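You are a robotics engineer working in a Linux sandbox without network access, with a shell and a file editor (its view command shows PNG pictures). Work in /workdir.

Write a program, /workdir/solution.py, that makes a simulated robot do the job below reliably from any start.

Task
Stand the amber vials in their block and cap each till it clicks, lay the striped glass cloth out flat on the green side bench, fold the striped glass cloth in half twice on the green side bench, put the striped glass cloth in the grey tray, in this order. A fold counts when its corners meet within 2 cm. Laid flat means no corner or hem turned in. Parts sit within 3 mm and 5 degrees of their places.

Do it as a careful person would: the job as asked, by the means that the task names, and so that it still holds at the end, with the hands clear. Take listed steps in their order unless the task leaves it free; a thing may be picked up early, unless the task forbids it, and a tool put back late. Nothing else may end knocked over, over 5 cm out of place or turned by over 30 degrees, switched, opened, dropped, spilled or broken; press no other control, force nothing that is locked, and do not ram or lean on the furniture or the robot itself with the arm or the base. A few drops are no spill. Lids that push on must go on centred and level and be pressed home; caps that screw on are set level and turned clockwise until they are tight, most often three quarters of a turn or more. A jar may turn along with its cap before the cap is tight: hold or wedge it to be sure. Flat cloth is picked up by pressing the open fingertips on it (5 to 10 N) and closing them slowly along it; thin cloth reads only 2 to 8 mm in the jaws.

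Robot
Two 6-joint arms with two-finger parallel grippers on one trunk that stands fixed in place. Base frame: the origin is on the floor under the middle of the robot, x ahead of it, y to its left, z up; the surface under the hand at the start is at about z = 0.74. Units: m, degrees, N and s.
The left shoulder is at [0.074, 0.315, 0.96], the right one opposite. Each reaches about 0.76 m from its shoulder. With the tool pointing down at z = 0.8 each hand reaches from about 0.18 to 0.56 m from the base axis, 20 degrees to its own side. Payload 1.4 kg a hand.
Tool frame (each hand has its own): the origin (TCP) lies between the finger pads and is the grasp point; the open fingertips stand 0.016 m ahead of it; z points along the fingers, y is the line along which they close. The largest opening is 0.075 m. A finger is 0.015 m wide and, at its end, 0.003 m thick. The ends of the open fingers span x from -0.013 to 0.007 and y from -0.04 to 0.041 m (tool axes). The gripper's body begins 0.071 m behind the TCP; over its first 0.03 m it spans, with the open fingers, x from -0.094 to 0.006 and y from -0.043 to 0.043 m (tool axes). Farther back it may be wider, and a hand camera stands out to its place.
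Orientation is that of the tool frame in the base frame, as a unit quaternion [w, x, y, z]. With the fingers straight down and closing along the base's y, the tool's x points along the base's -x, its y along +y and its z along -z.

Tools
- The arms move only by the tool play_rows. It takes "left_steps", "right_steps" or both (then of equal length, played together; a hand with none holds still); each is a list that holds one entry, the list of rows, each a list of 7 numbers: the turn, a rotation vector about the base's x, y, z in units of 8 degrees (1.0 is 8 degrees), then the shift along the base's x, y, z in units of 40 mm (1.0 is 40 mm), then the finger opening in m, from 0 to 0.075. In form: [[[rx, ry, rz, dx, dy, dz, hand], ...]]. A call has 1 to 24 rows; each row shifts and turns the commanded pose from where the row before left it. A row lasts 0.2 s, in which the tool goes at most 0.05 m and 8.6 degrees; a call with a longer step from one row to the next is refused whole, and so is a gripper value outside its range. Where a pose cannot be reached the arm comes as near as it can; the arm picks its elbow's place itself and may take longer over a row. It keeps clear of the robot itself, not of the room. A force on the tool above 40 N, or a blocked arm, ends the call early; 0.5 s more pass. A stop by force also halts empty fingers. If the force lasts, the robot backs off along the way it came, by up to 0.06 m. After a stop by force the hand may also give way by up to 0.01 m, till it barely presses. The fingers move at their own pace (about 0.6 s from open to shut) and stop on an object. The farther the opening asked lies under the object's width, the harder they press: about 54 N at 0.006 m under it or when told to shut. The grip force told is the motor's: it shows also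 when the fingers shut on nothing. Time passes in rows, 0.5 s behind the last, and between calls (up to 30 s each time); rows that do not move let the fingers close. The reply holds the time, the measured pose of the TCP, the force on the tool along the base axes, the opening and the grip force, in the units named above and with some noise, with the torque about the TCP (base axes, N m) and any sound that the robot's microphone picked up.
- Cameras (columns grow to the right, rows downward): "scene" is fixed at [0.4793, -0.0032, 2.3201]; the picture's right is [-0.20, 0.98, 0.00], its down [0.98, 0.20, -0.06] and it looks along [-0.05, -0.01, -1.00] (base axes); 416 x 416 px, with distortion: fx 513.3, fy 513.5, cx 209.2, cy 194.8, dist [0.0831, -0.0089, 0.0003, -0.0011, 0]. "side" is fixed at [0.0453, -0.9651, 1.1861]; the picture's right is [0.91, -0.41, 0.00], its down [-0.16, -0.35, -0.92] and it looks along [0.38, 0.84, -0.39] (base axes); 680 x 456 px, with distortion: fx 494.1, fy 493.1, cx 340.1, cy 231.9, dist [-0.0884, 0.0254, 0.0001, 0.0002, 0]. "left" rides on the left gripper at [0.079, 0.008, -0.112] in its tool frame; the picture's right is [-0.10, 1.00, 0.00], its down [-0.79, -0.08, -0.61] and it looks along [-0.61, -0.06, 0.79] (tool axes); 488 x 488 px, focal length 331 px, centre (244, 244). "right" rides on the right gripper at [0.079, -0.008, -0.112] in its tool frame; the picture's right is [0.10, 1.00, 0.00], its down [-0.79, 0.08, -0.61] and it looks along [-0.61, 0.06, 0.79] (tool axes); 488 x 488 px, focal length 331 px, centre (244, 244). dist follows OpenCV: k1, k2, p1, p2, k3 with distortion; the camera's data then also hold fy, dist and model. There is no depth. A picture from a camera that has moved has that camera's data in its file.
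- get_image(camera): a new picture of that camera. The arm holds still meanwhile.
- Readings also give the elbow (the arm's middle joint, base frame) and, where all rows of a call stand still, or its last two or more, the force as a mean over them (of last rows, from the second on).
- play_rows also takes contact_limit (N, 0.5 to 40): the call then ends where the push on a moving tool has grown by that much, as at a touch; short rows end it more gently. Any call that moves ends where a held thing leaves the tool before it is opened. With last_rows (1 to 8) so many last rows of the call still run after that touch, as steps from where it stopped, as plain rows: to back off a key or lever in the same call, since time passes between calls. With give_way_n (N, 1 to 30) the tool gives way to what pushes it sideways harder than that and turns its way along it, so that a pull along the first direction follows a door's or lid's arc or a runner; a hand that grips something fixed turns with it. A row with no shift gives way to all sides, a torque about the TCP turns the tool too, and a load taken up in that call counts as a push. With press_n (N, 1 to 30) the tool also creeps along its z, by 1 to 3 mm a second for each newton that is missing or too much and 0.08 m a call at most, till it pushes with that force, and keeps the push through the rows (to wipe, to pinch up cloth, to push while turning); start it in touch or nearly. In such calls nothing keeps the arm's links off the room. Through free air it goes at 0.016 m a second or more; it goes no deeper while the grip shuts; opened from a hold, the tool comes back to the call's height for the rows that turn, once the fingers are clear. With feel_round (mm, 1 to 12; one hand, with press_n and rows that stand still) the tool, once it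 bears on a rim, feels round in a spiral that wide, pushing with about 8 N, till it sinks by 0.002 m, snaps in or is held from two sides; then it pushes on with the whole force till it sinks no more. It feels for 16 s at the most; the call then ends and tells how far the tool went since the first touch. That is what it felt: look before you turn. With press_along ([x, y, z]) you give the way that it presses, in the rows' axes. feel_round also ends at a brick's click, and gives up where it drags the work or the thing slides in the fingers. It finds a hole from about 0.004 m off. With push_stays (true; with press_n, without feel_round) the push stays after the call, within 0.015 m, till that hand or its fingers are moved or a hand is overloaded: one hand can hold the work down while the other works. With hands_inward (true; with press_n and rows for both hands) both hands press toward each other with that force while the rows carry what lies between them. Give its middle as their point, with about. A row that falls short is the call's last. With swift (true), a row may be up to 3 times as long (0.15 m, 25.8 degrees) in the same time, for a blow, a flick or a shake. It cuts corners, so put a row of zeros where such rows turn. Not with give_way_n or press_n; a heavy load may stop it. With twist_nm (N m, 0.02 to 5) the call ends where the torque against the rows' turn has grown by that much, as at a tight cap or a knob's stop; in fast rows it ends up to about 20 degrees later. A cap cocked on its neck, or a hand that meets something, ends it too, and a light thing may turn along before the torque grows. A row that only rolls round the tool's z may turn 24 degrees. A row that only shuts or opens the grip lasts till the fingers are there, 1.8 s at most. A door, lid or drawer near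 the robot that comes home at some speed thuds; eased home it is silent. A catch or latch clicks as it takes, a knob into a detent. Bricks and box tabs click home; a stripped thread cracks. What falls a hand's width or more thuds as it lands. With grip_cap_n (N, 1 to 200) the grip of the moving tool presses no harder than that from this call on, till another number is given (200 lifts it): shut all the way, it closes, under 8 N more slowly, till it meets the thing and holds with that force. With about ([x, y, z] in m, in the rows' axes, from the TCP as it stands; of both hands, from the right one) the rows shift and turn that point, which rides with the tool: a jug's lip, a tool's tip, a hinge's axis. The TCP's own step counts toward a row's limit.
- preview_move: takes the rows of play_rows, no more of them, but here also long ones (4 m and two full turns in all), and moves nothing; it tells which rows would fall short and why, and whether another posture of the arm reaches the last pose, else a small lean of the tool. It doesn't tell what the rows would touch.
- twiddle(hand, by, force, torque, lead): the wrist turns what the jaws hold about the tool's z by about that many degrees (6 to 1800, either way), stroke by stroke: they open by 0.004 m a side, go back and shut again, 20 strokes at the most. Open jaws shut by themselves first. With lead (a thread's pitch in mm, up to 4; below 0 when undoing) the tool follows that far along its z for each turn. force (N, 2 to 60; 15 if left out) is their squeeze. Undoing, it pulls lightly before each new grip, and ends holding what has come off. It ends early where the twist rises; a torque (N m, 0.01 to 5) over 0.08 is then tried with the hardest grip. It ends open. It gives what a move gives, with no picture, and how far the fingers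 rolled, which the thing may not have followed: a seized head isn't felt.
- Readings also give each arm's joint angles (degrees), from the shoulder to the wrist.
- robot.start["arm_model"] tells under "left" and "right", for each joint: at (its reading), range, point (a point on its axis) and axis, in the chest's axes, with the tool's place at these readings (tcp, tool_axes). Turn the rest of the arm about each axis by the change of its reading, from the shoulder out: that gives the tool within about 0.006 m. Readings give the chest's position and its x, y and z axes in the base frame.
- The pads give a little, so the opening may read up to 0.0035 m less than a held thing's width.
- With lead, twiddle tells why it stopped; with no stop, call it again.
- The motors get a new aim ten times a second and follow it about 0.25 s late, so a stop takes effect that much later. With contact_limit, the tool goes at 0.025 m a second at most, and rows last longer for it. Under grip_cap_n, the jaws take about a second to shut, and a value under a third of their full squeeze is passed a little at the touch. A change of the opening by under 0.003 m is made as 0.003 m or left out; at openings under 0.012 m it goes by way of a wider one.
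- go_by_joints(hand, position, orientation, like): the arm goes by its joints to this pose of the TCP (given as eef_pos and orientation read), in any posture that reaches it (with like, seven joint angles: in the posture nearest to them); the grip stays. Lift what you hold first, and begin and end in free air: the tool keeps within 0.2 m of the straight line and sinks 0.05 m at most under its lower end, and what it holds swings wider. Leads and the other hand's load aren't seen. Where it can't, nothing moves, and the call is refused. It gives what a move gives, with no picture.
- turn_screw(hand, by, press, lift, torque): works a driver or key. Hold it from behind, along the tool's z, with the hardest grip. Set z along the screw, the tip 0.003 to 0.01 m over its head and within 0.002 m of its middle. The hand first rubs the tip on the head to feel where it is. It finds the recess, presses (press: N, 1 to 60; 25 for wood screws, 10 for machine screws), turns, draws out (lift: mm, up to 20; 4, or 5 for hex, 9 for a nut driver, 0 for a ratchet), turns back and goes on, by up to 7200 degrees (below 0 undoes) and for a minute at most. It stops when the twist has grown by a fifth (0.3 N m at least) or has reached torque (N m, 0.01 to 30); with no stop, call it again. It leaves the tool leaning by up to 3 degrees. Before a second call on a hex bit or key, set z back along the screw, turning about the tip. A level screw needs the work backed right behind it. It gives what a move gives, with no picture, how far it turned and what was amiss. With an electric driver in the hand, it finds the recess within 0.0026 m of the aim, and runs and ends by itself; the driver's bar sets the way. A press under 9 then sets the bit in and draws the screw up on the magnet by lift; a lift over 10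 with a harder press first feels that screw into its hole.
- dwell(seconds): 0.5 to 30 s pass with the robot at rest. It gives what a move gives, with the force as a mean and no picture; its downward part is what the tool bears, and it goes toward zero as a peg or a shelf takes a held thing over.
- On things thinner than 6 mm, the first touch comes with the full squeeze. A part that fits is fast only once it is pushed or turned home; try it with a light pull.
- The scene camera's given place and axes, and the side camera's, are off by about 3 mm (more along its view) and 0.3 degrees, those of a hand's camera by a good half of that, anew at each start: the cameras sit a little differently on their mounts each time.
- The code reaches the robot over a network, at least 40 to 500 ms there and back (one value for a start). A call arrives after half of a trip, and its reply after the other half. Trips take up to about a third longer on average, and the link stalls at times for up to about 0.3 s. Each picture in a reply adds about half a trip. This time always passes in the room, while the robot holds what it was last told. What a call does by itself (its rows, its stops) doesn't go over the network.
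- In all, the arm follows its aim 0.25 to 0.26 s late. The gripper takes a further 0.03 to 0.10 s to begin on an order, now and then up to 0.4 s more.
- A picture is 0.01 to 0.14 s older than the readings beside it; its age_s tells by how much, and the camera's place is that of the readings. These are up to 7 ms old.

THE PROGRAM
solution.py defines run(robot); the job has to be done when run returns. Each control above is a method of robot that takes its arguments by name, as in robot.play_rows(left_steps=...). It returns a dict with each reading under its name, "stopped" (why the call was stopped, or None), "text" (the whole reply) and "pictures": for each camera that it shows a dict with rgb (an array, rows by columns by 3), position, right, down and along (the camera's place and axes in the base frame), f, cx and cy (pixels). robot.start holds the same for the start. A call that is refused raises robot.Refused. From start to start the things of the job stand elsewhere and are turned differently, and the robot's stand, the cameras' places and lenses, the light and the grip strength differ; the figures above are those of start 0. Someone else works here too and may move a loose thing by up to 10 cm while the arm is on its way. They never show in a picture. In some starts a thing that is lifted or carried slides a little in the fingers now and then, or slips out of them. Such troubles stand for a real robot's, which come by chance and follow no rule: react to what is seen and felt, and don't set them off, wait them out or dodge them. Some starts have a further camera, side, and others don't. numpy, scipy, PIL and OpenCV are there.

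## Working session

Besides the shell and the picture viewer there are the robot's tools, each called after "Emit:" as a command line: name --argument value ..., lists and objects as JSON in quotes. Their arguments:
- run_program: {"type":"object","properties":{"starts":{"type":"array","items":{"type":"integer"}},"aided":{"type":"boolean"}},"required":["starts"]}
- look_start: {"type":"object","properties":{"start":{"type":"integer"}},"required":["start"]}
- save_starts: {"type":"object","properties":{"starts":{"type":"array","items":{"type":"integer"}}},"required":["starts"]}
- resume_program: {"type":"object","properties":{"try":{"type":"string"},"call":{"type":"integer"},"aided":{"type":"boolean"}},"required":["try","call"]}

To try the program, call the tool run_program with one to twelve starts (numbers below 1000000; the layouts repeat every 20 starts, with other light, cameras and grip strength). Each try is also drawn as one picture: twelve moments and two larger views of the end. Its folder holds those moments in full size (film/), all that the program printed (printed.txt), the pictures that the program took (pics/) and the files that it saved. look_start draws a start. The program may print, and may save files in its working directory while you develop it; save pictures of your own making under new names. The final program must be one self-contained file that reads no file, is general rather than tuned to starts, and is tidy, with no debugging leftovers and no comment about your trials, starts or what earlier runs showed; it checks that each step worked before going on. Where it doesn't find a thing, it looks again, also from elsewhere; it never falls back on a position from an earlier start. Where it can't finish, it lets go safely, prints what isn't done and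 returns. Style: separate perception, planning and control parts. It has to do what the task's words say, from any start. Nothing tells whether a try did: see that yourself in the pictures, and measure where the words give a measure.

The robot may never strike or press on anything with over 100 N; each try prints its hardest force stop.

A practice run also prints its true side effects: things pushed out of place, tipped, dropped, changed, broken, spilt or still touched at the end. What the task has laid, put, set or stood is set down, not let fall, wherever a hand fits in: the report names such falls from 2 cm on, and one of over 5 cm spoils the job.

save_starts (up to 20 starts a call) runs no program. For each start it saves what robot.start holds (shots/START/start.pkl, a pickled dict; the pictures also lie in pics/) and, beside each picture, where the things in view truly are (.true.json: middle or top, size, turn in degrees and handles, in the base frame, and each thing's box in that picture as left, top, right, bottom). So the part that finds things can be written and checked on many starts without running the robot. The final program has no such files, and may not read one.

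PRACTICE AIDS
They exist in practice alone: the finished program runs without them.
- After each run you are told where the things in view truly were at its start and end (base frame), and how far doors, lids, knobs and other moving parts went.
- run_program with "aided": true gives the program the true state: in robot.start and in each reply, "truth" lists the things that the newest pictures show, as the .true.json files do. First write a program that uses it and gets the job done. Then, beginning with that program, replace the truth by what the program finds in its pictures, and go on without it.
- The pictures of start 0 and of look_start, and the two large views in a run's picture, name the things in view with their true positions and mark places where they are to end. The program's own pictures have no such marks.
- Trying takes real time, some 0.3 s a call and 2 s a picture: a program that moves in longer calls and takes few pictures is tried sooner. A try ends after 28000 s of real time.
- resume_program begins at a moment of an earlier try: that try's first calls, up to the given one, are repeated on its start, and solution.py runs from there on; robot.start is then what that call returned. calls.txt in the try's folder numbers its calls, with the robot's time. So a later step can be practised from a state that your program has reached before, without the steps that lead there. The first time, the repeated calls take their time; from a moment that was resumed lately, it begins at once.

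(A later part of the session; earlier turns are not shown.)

View /workdir/dev/v.png

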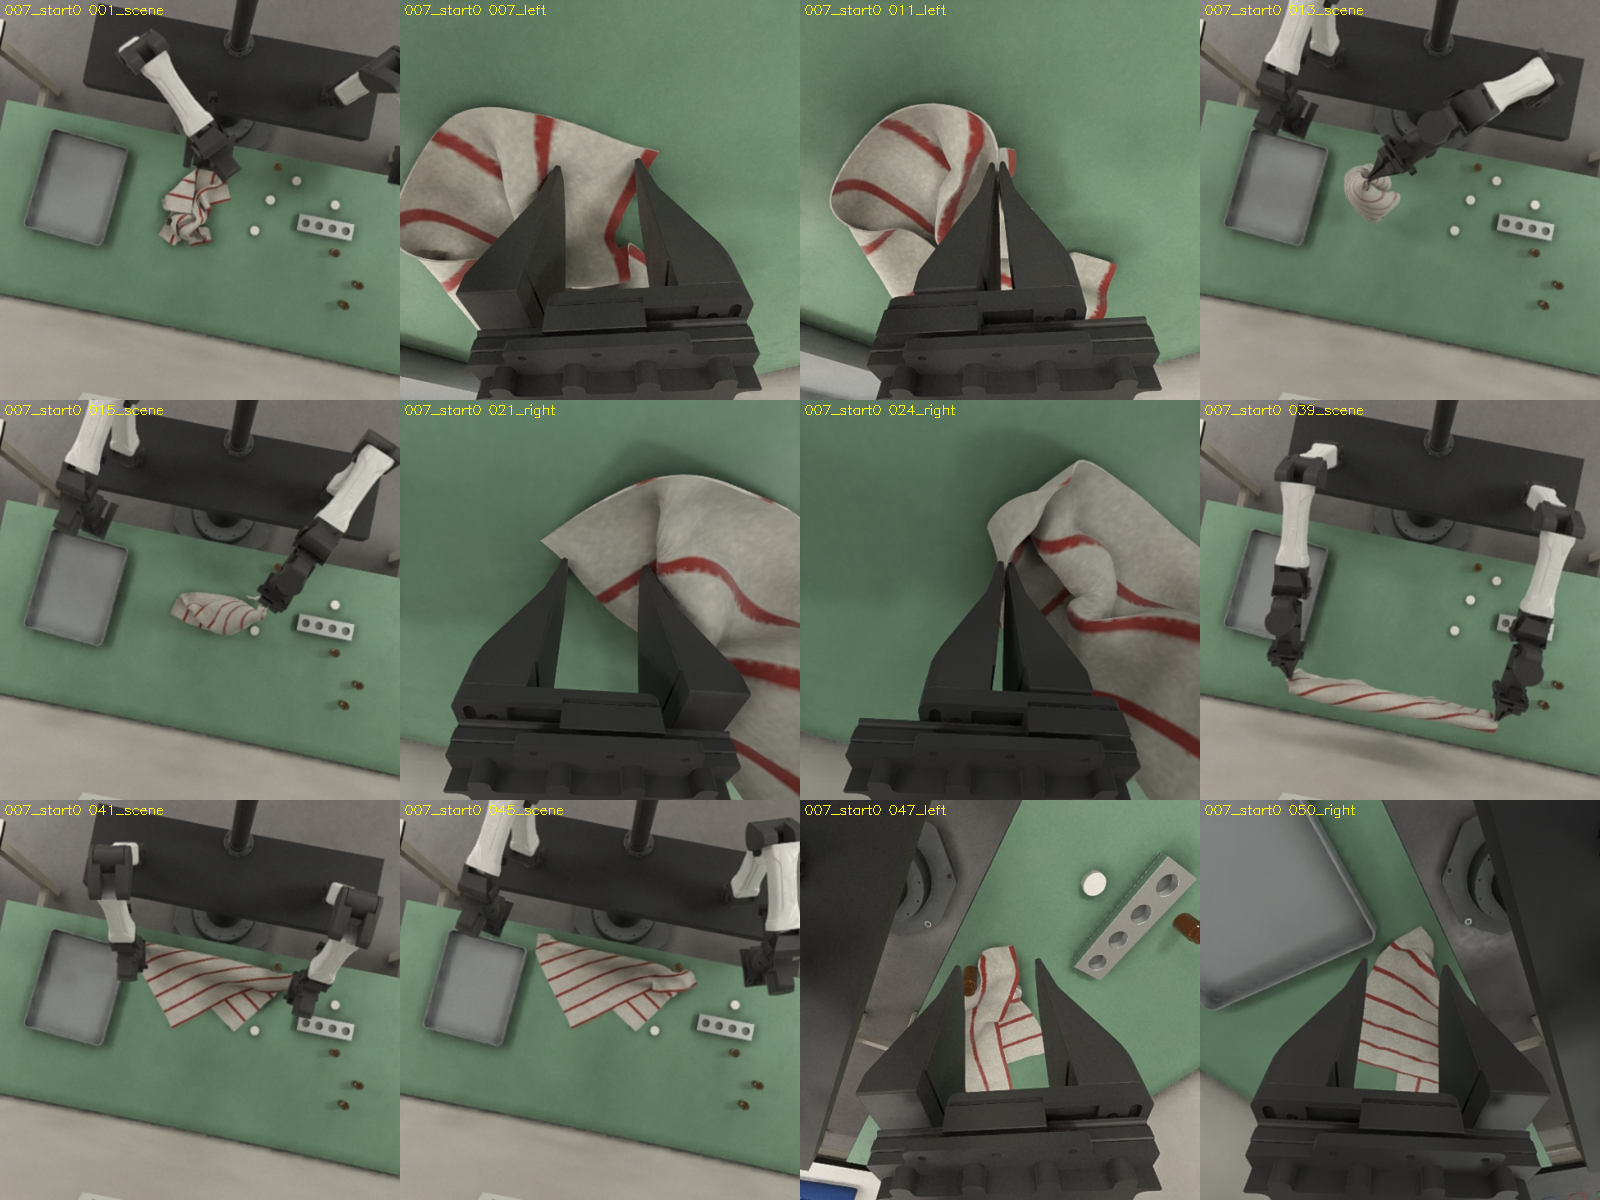

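```bash
cd /workdir && ls -la . src dev runs && cat src/a_geom.py
```

```text
.:
total 56
drwxr-xr-x  8 agent agent  4096 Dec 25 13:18 .
drwxr-xr-x 22 root  root   4096 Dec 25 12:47 ..
drwxr-xr-x  2 agent agent  4096 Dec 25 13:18 dev
drwxr-xr-x  2 agent agent  4096 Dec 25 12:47 pics
drwxr-xr-x 14 agent agent  4096 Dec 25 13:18 runs
drwxr-xr-x 22 agent agent  4096 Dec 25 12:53 shots
-rw-r--r--  1 agent agent 16844 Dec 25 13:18 solution.py
drwxr-xr-x  2 agent agent  4096 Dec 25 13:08 src
drwxr-xr-x  3 agent agent  4096 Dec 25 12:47 start0

dev:
total 14876
drwxr-xr-x 2 agent agent    4096 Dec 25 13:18 .
drwxr-xr-x 8 agent agent    4096 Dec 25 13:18 ..
-rw-r--r-- 1 agent agent     492 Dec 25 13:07 crop.py
-rw-r--r-- 1 agent agent    1250 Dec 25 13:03 e1.py
-rw-r--r-- 1 agent agent    2630 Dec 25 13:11 e2.py
-rw-r--r-- 1 agent agent    3132 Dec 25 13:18 e3.py
-rw-r--r-- 1 agent agent    1111 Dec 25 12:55 k0.py
-rw-r--r-- 1 agent agent    1353 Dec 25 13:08 lib.py
-rw-r--r-- 1 agent agent 2259190 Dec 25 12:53 m0.png
-rw-r--r-- 1 agent agent 2387473 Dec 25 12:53 m1.png
-rw-r--r-- 1 agent agent 2387348 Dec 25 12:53 m2.png
-rw-r--r-- 1 agent agent 2353186 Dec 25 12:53 m3.png
-rw-r--r-- 1 agent agent 2373196 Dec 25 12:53 m4.png
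-rw-r--r-- 1 agent agent     651 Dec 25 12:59 mo.py
-rw-r--r-- 1 agent agent     549 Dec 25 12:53 mont.py
-rw-r--r-- 1 agent agent 1171874 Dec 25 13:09 pnp.pkl
-rw-r--r-- 1 agent agent    2794 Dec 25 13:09 t_fit.py
-rw-r--r-- 1 agent agent    1323 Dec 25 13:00 t_k.py
-rw-r--r-- 1 agent agent    3501 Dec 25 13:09 t_pnp.py
-rw-r--r-- 1 agent agent    1441 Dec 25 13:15 t_room.py
-rw-r--r-- 1 agent agent    1181 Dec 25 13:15 t_stiff.py
-rw-r--r-- 1 agent agent 2219964 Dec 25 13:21 v.png
-rw-r--r-- 1 agent agent    1342 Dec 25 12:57 x_core.py
-rw-r--r-- 1 agent agent    1212 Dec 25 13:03 x_log.py

runs:
total 56
drwxr-xr-x 14 agent agent 4096 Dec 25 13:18 .
drwxr-xr-x  8 agent agent 4096 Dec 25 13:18 ..
drwxr-xr-x  4 agent agent 4096 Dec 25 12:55 002_start0
drwxr-xr-x  4 agent agent 4096 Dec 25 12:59 003_start0
drwxr-xr-x  4 agent agent 4096 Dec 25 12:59 003_start10
drwxr-xr-x  4 agent agent 4096 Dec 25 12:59 003_start6
drwxr-xr-x  4 agent agent 4096 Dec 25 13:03 004_start0
drwxr-xr-x  4 agent agent 4096 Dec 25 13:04 005_start0
drwxr-xr-x  4 agent agent 4096 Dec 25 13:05 005_start1
drwxr-xr-x  4 agent agent 4096 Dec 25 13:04 005_start16
drwxr-xr-x  4 agent agent 4096 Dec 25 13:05 005_start17
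drwxr-xr-x  4 agent agent 4096 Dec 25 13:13 006_start14
drwxr-xr-x  4 agent agent 4096 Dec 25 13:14 006_start18
drwxr-xr-x  4 agent agent 4096 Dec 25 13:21 007_start0

src:
total 28
drwxr-xr-x 2 agent agent 4096 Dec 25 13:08 .
drwxr-xr-x 8 agent agent 4096 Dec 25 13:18 ..
-rw-r--r-- 1 agent agent 5896 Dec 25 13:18 a_geom.py
-rw-r--r-- 1 agent agent 2463 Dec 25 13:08 b_cam.py
-rw-r--r-- 1 agent agent 6604 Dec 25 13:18 c_ctrl.py
import re

import cv2
import numpy as np
from scipy import ndimage
from scipy.optimize import least_squares, linear_sum_assignment
from scipy.spatial.transform import Rotation

# =====================================================================================================
# Geometry and kinematics
# =====================================================================================================

HANDS = ("left", "right")
UP = np.array([0.0, 0.0, 1.0])
DOWN = np.diag([-1.0, 1.0, -1.0])


def vec(*values):
    return np.array(values, float)


def unit(v):
    v = np.asarray(v, float)
    return v / max(np.linalg.norm(v), 1e-12)


def norm(v):
    return float(np.linalg.norm(v))


def at_height(p, z):
    return vec(p[0], p[1], z)


def rot(v):
    return cv2.Rodrigues(np.asarray(v, float))[0]


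def rotvec(R):
    return Rotation.from_matrix(R).as_rotvec()


def wrap(degrees):
    return (degrees + 180.0) % 360.0 - 180.0


def bearing(v):
    return float(np.degrees(np.arctan2(v[1], v[0])))


def direction(degrees):
    return vec(np.cos(np.radians(degrees)), np.sin(np.radians(degrees)), 0.0)


def tool_axes(heading, tilt=0.0, roll=0.0):
    """Fingers down, swung by tilt toward the heading (where the hand camera looks), rolled about the heading."""
    h, t, r = np.radians([heading, tilt, roll])
    return rot([0, 0, h]) @ rot([r, 0, 0]) @ rot([0, -t, 0]) @ DOWN


class Kinematics:
    """One arm's joint chain, from the arm model that the robot reports."""

    def __init__(self, model, chest):
        used = [0, 1, 3, 4, 5, 6]
        points = np.array(model["point"], float)[used] + chest
        axes = np.array([unit(model["axis"][i]) for i in used])
        tcp, R = np.array(model["tcp"], float) + chest, np.array(model["tool_axes"], float).T
        for j, angle in enumerate(np.radians(np.array(model["at"])[used])):
            back = rot(-angle * axes[j])
            points[j + 1:] = points[j] + (points[j + 1:] - points[j]) @ back.T
            axes[j + 1:] = axes[j + 1:] @ back.T
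            tcp, R = points[j] + back @ (tcp - points[j]), back @ R
        self.points, self.axes, self.tcp, self.R = points, np.round(axes), tcp, np.round(R)
        self.limits = np.radians(np.array(model["range"], float)[used])
        self.base = points[0, :2]
        self.wrist = vec(points[5, 0], points[0, 1], points[5, 2])
        self.wrist_in_tool = self.R.T @ (self.wrist - tcp)

    def chain(self, q):
        """Joint points, joint axes, TCP and tool axes at joint angles q (radians)."""
        R, shift = np.eye(3), np.zeros(3)
        points, axes = np.empty((6, 3)), np.empty((6, 3))
        for j in range(6):
            points[j], axes[j] = R @ self.points[j] + shift, R @ self.axes[j]
            R = R @ rot(q[j] * self.axes[j])
            shift = points[j] - R @ self.points[j]
        return points, axes, R @ self.tcp + shift, R @ self.R

    def forward(self, q):
        return self.chain(q)[2:]

    def solve(self, p, R, offsets=0.0):
        """Joint angles for a tool pose, and how far (degrees) the tightest joint stays inside its range."""
        P = self.points
        wrist = p + R @ self.wrist_in_tool
        out = wrist[:2] - self.base
        swing = np.arctan2(out[1], out[0])
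        local = rot([0, 0, -swing]) @ R
        pitch = np.arctan2(local[0, 2], local[2, 2]) % (2 * np.pi)
        yaw = np.arccos(np.clip(local[1, 2] * self.R[1, 2], -1, 1))
        rest = (rot([0, pitch, 0]) @ rot(yaw * self.axes[4])).T @ local @ self.R.T
        roll = np.arctan2(rest[0, 2], rest[0, 0])
        last = self.wrist[2] - P[3, 2]
        r = np.hypot(*out) - (P[1, 0] - P[0, 0]) - last * np.sin(pitch)
        z = wrist[2] - P[1, 2] - last * np.cos(pitch)
        upper, fore = P[2, 2] - P[1, 2], np.hypot(*(P[3] - P[2])[[0, 2]])
        cosine = (r * r + z * z - upper ** 2 - fore ** 2) / (2 * upper * fore)
        bend = np.arccos(np.clip(cosine, -1, 1))
        shoulder = np.arctan2(r, z) - np.arctan2(fore * np.sin(bend), upper + fore * np.cos(bend))
        elbow = bend - np.arctan2(*(P[3] - P[2])[[0, 2]])
        q = vec(swing * self.axes[0, 2], shoulder, elbow, pitch - shoulder - elbow, yaw, roll)
        read = q - offsets
        margin = min((read - self.limits[:, 0]).min(), (self.limits[:, 1] - read).min(), (bend - 0.2) / 2)
        return q, float(np.degrees(margin)) - 100 * max(cosine - 1, 0)

    def radial(self, p):
        return bearing(np.asarray(p)[:2] - self.base)

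    def distance(self, p):
        return norm(np.asarray(p)[:2] - self.base)


class ArmModel(Kinematics):
    """Kinematics with what calibration finds: joint offsets, sag under gravity and the camera's seat."""

    SPREAD = np.r_[np.radians([0.5, 0.7, 1.0, 1.5, 1.5, 1.5]), np.radians([0.4, 0.2]), [0.002] * 3, [0.003] * 3]

    def __init__(self, start, hand):
        super().__init__(start["arm_model"][hand], np.array(start["chest position"], float))
        picture, model = start["pictures"][hand], start["arm_model"][hand]
        tool = Rotation.from_matrix(np.array(model["tool_axes"], float).T).as_matrix()
        camera = Rotation.from_matrix(np.column_stack([picture[k] for k in ("right", "down", "along")])).as_matrix()
        self.seat = tool.T @ (np.array(picture["position"]) - start[hand + "_eef_pos"]), tool.T @ camera
        self.errors = np.zeros(len(self.SPREAD))

    def deviation(self, q, errors=None):
        e = self.errors if errors is None else errors
        return e[:6] + vec(0, e[6] * (np.sin(q[1]) - 0.6), 0, e[7] * np.tanh(4 * np.sin(q[1:4].sum())), 0, 0)

    def true_pose(self, p, R):
        q = self.solve(p, R)[0]
        return self.forward(q + self.deviation(q))

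    def read_pose(self, p, R):
        q = self.solve(p, R)[0]
        return self.forward(q - self.deviation(q - self.deviation(q)))

    def margin(self, p, R):
        return self.solve(p, R, self.errors[:6])[1]
```

```bash
cd /workdir && cat src/b_cam.py src/c_ctrl.py dev/x_log.py dev/e3.py dev/lib.py dev/mo.py dev/crop.py
```

```text
# =====================================================================================================
# Perception: cameras, colours and edges
# =====================================================================================================

class View:
    """A picture with its camera's lens and pose (axes: right, down, along as columns)."""

    def __init__(self, picture):
        self.rgb = np.asarray(picture["rgb"])
        self.position = np.array(picture["position"], float)
        axes = np.column_stack([picture["right"], picture["down"], picture["along"]])
        self.axes = Rotation.from_matrix(axes).as_matrix()
        self.focal = vec(picture["f"], picture.get("fy", picture["f"]))
        self.centre = vec(picture["cx"], picture["cy"]) - 0.5
        self.dist = np.array(picture.get("dist", np.zeros(5)), float)
        logs = np.log(cv2.GaussianBlur(self.rgb.astype(np.float32), (0, 0), 0.6) + 8.0)
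        self.light = logs.mean(axis=2)
        self.green = logs[..., 1] - 0.5 * (logs[..., 0] + logs[..., 2])
        self.red = logs[..., 0] - logs[..., 1]
        self.warm = logs[..., 0] - logs[..., 2]

    def project(self, points, pose=None):
        position, axes = pose or (self.position, self.axes)
        local = (np.asarray(points, float) - position) @ axes
        xy = local[..., :2] / np.maximum(local[..., 2:], 1e-3)
        return self.distort(xy) * self.focal + self.centre

    def distort(self, xy):
        if not self.dist.any():
            return xy
        k1, k2, p1, p2, k3 = self.dist
        x, y = xy[..., 0], xy[..., 1]
        r2 = np.minimum(x * x + y * y, 2.0)
        gain = 1 + r2 * (k1 + r2 * (k2 + r2 * k3))
        return np.stack([x * gain + 2 * p1 * x * y + p2 * (r2 + 2 * x * x),
                         y * gain + 2 * p2 * x * y + p1 * (r2 + 2 * y * y)], axis=-1)

    def rays(self, pixels):
        seen = (np.asarray(pixels, float) - self.centre) / self.focal
        xy = seen
        for _ in range(6):
            xy = xy + seen - self.distort(xy)
        return np.concatenate([xy, np.ones_like(xy[..., :1])], axis=-1) @ self.axes.T

    def on_plane(self, pixels, z):
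        rays = self.rays(pixels)
        return self.position + rays * (z - self.position[2]) / np.minimum(rays[..., 2:], -1e-3)


def sample(image, pixels, outside=0.0):
    pixels = np.asarray(pixels, float)
    return ndimage.map_coordinates(image, [pixels[..., 1], pixels[..., 0]], order=1, cval=outside)


# =====================================================================================================
# Control
# =====================================================================================================

OPEN = 0.075
ROW_SHIFT, ROW_TURN, ROW_TIME, ROWS_PER_CALL = 0.04, 8.0, 0.2, 24
JOINT_LAG = np.radians([0.22, 0.75, 0.6, 0.4, 0.45, 0.28])


class Trouble(Exception):
    """A step that did not work."""


class Arms:
    """Moves the two hands. All poses are true ones; the arm models turn them into the robot's own."""

    def __init__(self, robot):
        self.robot = robot
        self.reading = robot.start
        self.model = {h: ArmModel(robot.start, h) for h in HANDS}
        self.told = {h: self.read(h) for h in HANDS}
        self.jaws = {h: OPEN for h in HANDS}
        self.heard = ""

    def read(self, hand):
        w, x, y, z = self.reading[hand + "_orientation"]
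        return np.array(self.reading[hand + "_eef_pos"], float), Rotation.from_quat([x, y, z, w]).as_matrix()

    def pose(self, hand):
        return self.model[hand].true_pose(*self.read(hand))

    def aim(self, hand):
        return self.model[hand].true_pose(*self.told[hand])

    def opening(self, hand):
        return float(self.reading[hand + "_opening"])

    def force(self, hand):
        return np.array(self.reading.get(hand + "_mean force", self.reading[hand + "_force"]), float)

    def play(self, tracks, **options):
        """Runs one (position, axes, opening) per row and hand. Tells why it stopped, if it did."""
        self.heard = ""
        count = len(next(iter(tracks.values())))
        size = int(np.ceil(count / np.ceil(count / ROWS_PER_CALL)))
        for first in range(0, count, size):
            steps, paths = {}, {}
            for hand, track in tracks.items():
                rows, paths[hand] = [], [self.told[hand]]
                for p, R, jaws in track[first:first + size]:
                    (p0, R0), (p1, R1) = paths[hand][-1], self.model[hand].read_pose(p, R)
                    turn, shift = np.degrees(rotvec(R1 @ R0.T)) / ROW_TURN, (p1 - p0) / ROW_SHIFT
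                    rows.append([float(v) for v in (*turn, *shift, np.clip(jaws, 0, OPEN))])
                    paths[hand].append((p1, R1))
                steps[hand + "_steps"] = [rows]
            self.reading = reply = self.robot.play_rows(**steps, **options)
            self.heard += reply["text"]
            for hand, path in paths.items():
                self.jaws[hand] = steps[hand + "_steps"][0][-1][6]
                self.told[hand] = self.last_command(hand, path, reply)
            if reply["stopped"]:
                return reply["stopped"]
        return None

    def last_command(self, hand, path, reply):
        """Where a call has left the commanded pose."""
        if reply["stopped"] and "on the row's line" in reply["stopped"]:
            row = int(re.search(r"row (\d+)", reply["stopped"]).group(1))
            (p0, R0), (p1, R1) = path[row - 1], path[row]
            part = (self.read(hand)[0] - p0) @ (p1 - p0) / max((p1 - p0) @ (p1 - p0), 1e-10)
            return p0 + (p1 - p0) * part, rot(rotvec(R1 @ R0.T) * np.clip(part, 0, 1)) @ R0
        if reply["stopped"] or any(key.startswith(hand + " hand") for key in reply):
            return self.read(hand)
        return path[-1]

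    def line(self, hand, start, end, count):
        """Poses from start to end: straight where the arm can, else by way of its joints."""
        (p0, R0), (p1, R1), model = start, end, self.model[hand]
        turn, parts = rotvec(R1 @ R0.T), np.arange(1, count + 1) / count
        poses = [(p0 + (p1 - p0) * s, rot(turn * s) @ R0) for s in parts]
        if min(model.margin(p, R) for p, R in poses) < min(model.margin(p0, R0), model.margin(p1, R1), 1.0) - 0.2:
            q0, q1 = model.solve(p0, R0)[0], model.solve(p1, R1)[0]
            poses = [model.forward(q0 + (q1 - q0) * s) for s in parts]
        return poses

    def plan(self, stations, speed, turn_speed=40.0):
        """Rows through stations, each {hand: (position, axes[, opening])}; the hands arrive together."""
        hands = [h for h in HANDS if any(h in station for station in stations)]
        tracks = {h: [] for h in hands}
        at, jaws = {h: self.aim(h) for h in hands}, dict(self.jaws)
        for station in stations:
            goal = {h: (np.asarray(station[h][0], float), station[h][1]) if h in station else at[h] for h in hands}
            jaws.update({h: station[h][2] for h in station if len(station[h]) > 2})
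            count = 1
            while True:
                lines = {h: self.line(h, at[h], goal[h], count) for h in hands}
                excess = max(max(norm(b[0] - a[0]) / speed, np.degrees(norm(rotvec(b[1] @ a[1].T))) / turn_speed)
                             for h in hands for a, b in zip([at[h]] + lines[h], lines[h])) / ROW_TIME
                if excess <= 1.0:
                    break
                count = max(count + 1, int(np.ceil(count * excess)))
            for h in hands:
                tracks[h] += [(p, R, jaws[h]) for p, R in lines[h]]
            at = goal
        return tracks

    def through(self, stations, speed=0.22, **options):
        return self.play(self.plan(stations, speed), **options)

    def move(self, hand, p, R=None, jaws=None, **options):
        R = self.aim(hand)[1] if R is None else R
        return self.through([{hand: (p, R, self.jaws[hand] if jaws is None else jaws)}], **options)

    def shift(self, hand, by, **options):
        return self.move(hand, self.aim(hand)[0] + by, **options)

    def hold(self, hand, rows=2, jaws=None, **options):
        return self.play({hand: [(*self.aim(hand), self.jaws[hand] if jaws is None else jaws)] * rows}, **options)

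    def settle(self, goals, within=0.0008, tries=4):
        """Brings hands onto {hand: (position, axes)} in spite of the joints' friction."""
        for _ in range(tries):
            station = {}
            for hand, (p, R) in goals.items():
                model, now = self.model[hand], self.pose(hand)
                if norm(now[0] - p) < within and norm(rotvec(now[1] @ R.T)) < 0.01:
                    continue
                want, have, told = (model.solve(*pose)[0] for pose in ((p, R), now, self.aim(hand)))
                miss = want - have
                lead = np.sign(miss) * np.maximum(JOINT_LAG, np.sign(miss) * (told - have))
                station[hand] = model.forward(np.where(np.abs(miss) > 0.001, want + lead, told))
            if not station:
                break
            self.through([station])


import pickle, time, json
np.set_printoptions(precision=4, suppress=True, linewidth=160)
_LOG=open('note.txt','w')
def note(*a):
    print(*a,file=_LOG); _LOG.flush()
class Log:
    def __init__(s,robot):
        s.r=robot; s.Refused=robot.Refused; s.start=robot.start; s.log=[('start',{},s.slim(robot.start))]; s.n=0; s.truth=robot.start.get('truth'); s.t0=time.time()
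    def slim(s,r):
        r=dict(r); r['pictures']={c:{k:v for k,v in p.items() if k!='rgb'} for c,p in r.get('pictures',{}).items()}; return r
    def __getattr__(s,n):
        def f(**k):
            t=time.time()
            r=getattr(s.r,n)(**k); r['real']=time.time()-t; s.log.append((n,k,s.slim(r))); s.n+=1
            if r.get('truth'): s.truth=r['truth']
            ex={a:b for a,b in r.items() if not (a.startswith(('left_','right_','chest','stopped in')) or 'allow a turn' in a or a in('text','t','truth','pictures','real','taken')) and b is not None}
            if ex: note('   #%d t=%s %s'%(s.n,r.get('t'),n),ex)
            return r
        return f
    def save(s):
        pickle.dump(s.log,open('log.pkl','wb')); note('real time',time.time()-s.t0)
    def thing(s,name): return [t for t in s.truth if name in t['name']]

def run(robot):
    R=Log(robot)
    try: go(R)
    finally: R.save()
def go(R):
    A=Arms(R)
    def corners():
        R.get_image(camera='scene'); c=R.thing('cloth'); return np.array(c[0]['own_corners'])
    def st(tag):
        c=R.thing('cloth')
        note(tag,'#',R.n,'t',A.reading['t'],*[(A.pose(h)[0].round(3).tolist(),A.opening(h),A.force(h).tolist()) for h in HANDS],'\n     ',c and (c[0]['own_corners'],c[0]['lies_open']))
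    def tilt_for(h,p,hd=None,lo=0):
        hd=A.model[h].radial(p) if hd is None else hd
        for t in range(lo,110,2):
            if A.model[h].margin(p,tool_axes(hd,t))>3: return tool_axes(hd,t)
        raise Trouble('reach %s %s'%(h,p))
    def pinch(P,hd=None,w=0.04):
        Rm={h:tilt_for(h,at_height(p,0.79),hd,lo=4) for h,p in P.items()}
        A.through([{h:(at_height(p,0.86),tilt_for(h,at_height(p,0.86),hd,lo=4),w) for h,p in P.items()},{h:(at_height(p,0.775),Rm[h]) for h,p in P.items()}])
        A.settle({h:(at_height(p,0.775),Rm[h]) for h,p in P.items()},0.002,2)
        T={h:at_height(p,0.74)-0.016*Rm[h][:,2]-vec(0,0,0.015) for h,p in P.items()}
        A.through([{h:(T[h],Rm[h]) for h in P}],speed=0.06); st('down')
        for h in P: R.get_image(camera=h)
        A.play({h:[(T[h],Rm[h],g) for g in np.linspace(w*0.8,0,5)] for h in P}); 
        A.through([{h:(at_height(p,0.80),tilt_for(h,at_height(p,0.81),hd,lo=4)) for h,p in P.items()}]); st('pinched')
        for h in P: R.get_image(camera=h)
    near=0.252; yc=0.01
    def both(x,z,w,t=None,hd=None):
        S={}
        for h,s in (('left',1),('right',-1)):
            p=vec(x,yc+s*w/2,z); S[h]=(p,tilt_for(h,p,hd,lo=t or 0))
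        return S
    def release():
        A.play({h:[(*A.aim(h),g) for g in (0.01,0.02,0.03,0.04)] for h in HANDS})
        A.through([{h:(A.aim(h)[0]+vec(0,0,0.06),A.aim(h)[1]) for h in HANDS},both(0.25,0.98,0.7,10)]); corners(); st('free')
    def spread_lay(w0,wmax):
        A.through([both(0.5,1.0,w0,45),both(0.55,1.15,w0,75)]); st('up')
        for w in np.arange(w0+0.02,wmax,0.02):
            A.through([both(0.55,1.15,w,75)])
            sep=A.pose('left')[0][1]-A.pose('right')[0][1]
            note('w %.3f %.3f'%(w,sep),A.force('left'),A.force('right'))
            if sep<w-0.022: break
        w=sep-0.005
        A.through([both(0.68,1.10,w,75)]); corners(); st('far')
        A.through([both(0.48,0.92,w,40),both(0.35,0.80,w,10),both(near+0.05,0.757,w,4)],speed=0.15); corners(); st('laid')
        release()
    c=corners(); cen=np.array(R.thing('cloth')[0]['centre'])
    A.through([both(0.25,0.98,0.7,10)])
    # one corner, hang, lay the tail toward the right hand
    p=c[3]+vec(-0.018,-0.033,0)
    pinch({'left':p})
    t=vec(0.42,-0.08,1.3); A.move('left',t,tilt_for('left',t,lo=80)); corners(); st('hung')
    t=vec(0.42,0.15,1.08); A.move('left',t,tilt_for('left',t,lo=50),speed=0.15); c=corners(); st('tail')
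    p=c[1]+0.04*unit(at_height(t-c[1],0)); pinch({'right':p})
    spread_lay(0.36,0.56)
    for h in HANDS:
        p=A.aim(h)[0]; A.move(h,at_height(p,1.0),tilt_for(h,at_height(p,1.0),bearing(vec(0.5,yc,0)-p))); R.get_image(camera=h)
import pickle, glob, json, os, sys
import numpy as np, cv2
np.set_printoptions(precision=3, suppress=True, linewidth=180)
def loadpics(d):
    """returns list of (call index, cam, picture dict with rgb, last reading, truth)"""
    L=pickle.load(open(d+'/log.pkl','rb'))
    files={c:sorted(glob.glob(f'{d}/pics/*_{c}.png'),key=lambda f:int(os.path.basename(f).split('_')[0])) for c in ['scene','left','right','side']}
    cnt={c:0 for c in files}; out=[]; last=L[0][2]
    for i,(n,k,r) in enumerate(L):
        if 'left_eef_pos' in r: last=r
        for c,p in r.get('pictures',{}).items():
            p=dict(p); f=files[c][cnt[c]] if cnt[c]<len(files[c]) else None; cnt[c]+=1
            if 'rgb' not in p:
                if f is None: continue
                p['rgb']=cv2.imread(f)[:,:,::-1].copy()
            p['file']=f
            out.append((i,c,p,last,r.get('truth')))
    return L,out
def grid(ims,cols,size=None):
    if size: ims=[cv2.resize(i,(size,int(size*i.shape[0]/i.shape[1])),interpolation=cv2.INTER_AREA if size<i.shape[1] else cv2.INTER_CUBIC) for i in ims]
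    h=max(i.shape[0] for i in ims); w=max(i.shape[1] for i in ims)
    ims=[cv2.copyMakeBorder(i,0,h-i.shape[0],0,w-i.shape[1],0) for i in ims]
    while len(ims)%cols: ims.append(ims[0]*0)
    return np.vstack([np.hstack(ims[i:i+cols]) for i in range(0,len(ims),cols)])
import sys,cv2,numpy as np
# usage: mo.py out cols size files...
out,cols,size=sys.argv[1],int(sys.argv[2]),int(sys.argv[3])
ims=[]
for f in sys.argv[4:]:
    im=cv2.imread(f); s=size/max(im.shape[:2]); im=cv2.resize(im,None,fx=s,fy=s,interpolation=cv2.INTER_CUBIC if s>1 else cv2.INTER_AREA)
    c=np.zeros((size,size,3),np.uint8); c[:im.shape[0],:im.shape[1]]=im[:size,:size]
    p=f.split('/'); cv2.putText(c,(p[1] if len(p)>2 else '')+' '+p[-1][:-4],(4,14),0,0.45,(0,255,255),1); ims.append(c)
while len(ims)%cols: ims.append(np.zeros((size,size,3),np.uint8))
cv2.imwrite(out,np.vstack([np.hstack(ims[i:i+cols]) for i in range(0,len(ims),cols)]))
import sys,cv2,numpy as np
# crop.py out size file:cx,cy,half ...
out,size=sys.argv[1],int(sys.argv[2]); ims=[]
for a in sys.argv[3:]:
    f,b=a.split(':'); x,y,h=map(int,b.split(',')); im=cv2.imread(f); im=cv2.copyMakeBorder(im,200,200,200,200,0)
    ims.append(cv2.resize(im[200+y-h:200+y+h,200+x-h:200+x+h],(size,size),interpolation=cv2.INTER_CUBIC))
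c=min(3,len(ims))
while len(ims)%c: ims.append(ims[0]*0)
cv2.imwrite(out,np.vstack([np.hstack(ims[i:i+c]) for i in range(0,len(ims),c)]))
```

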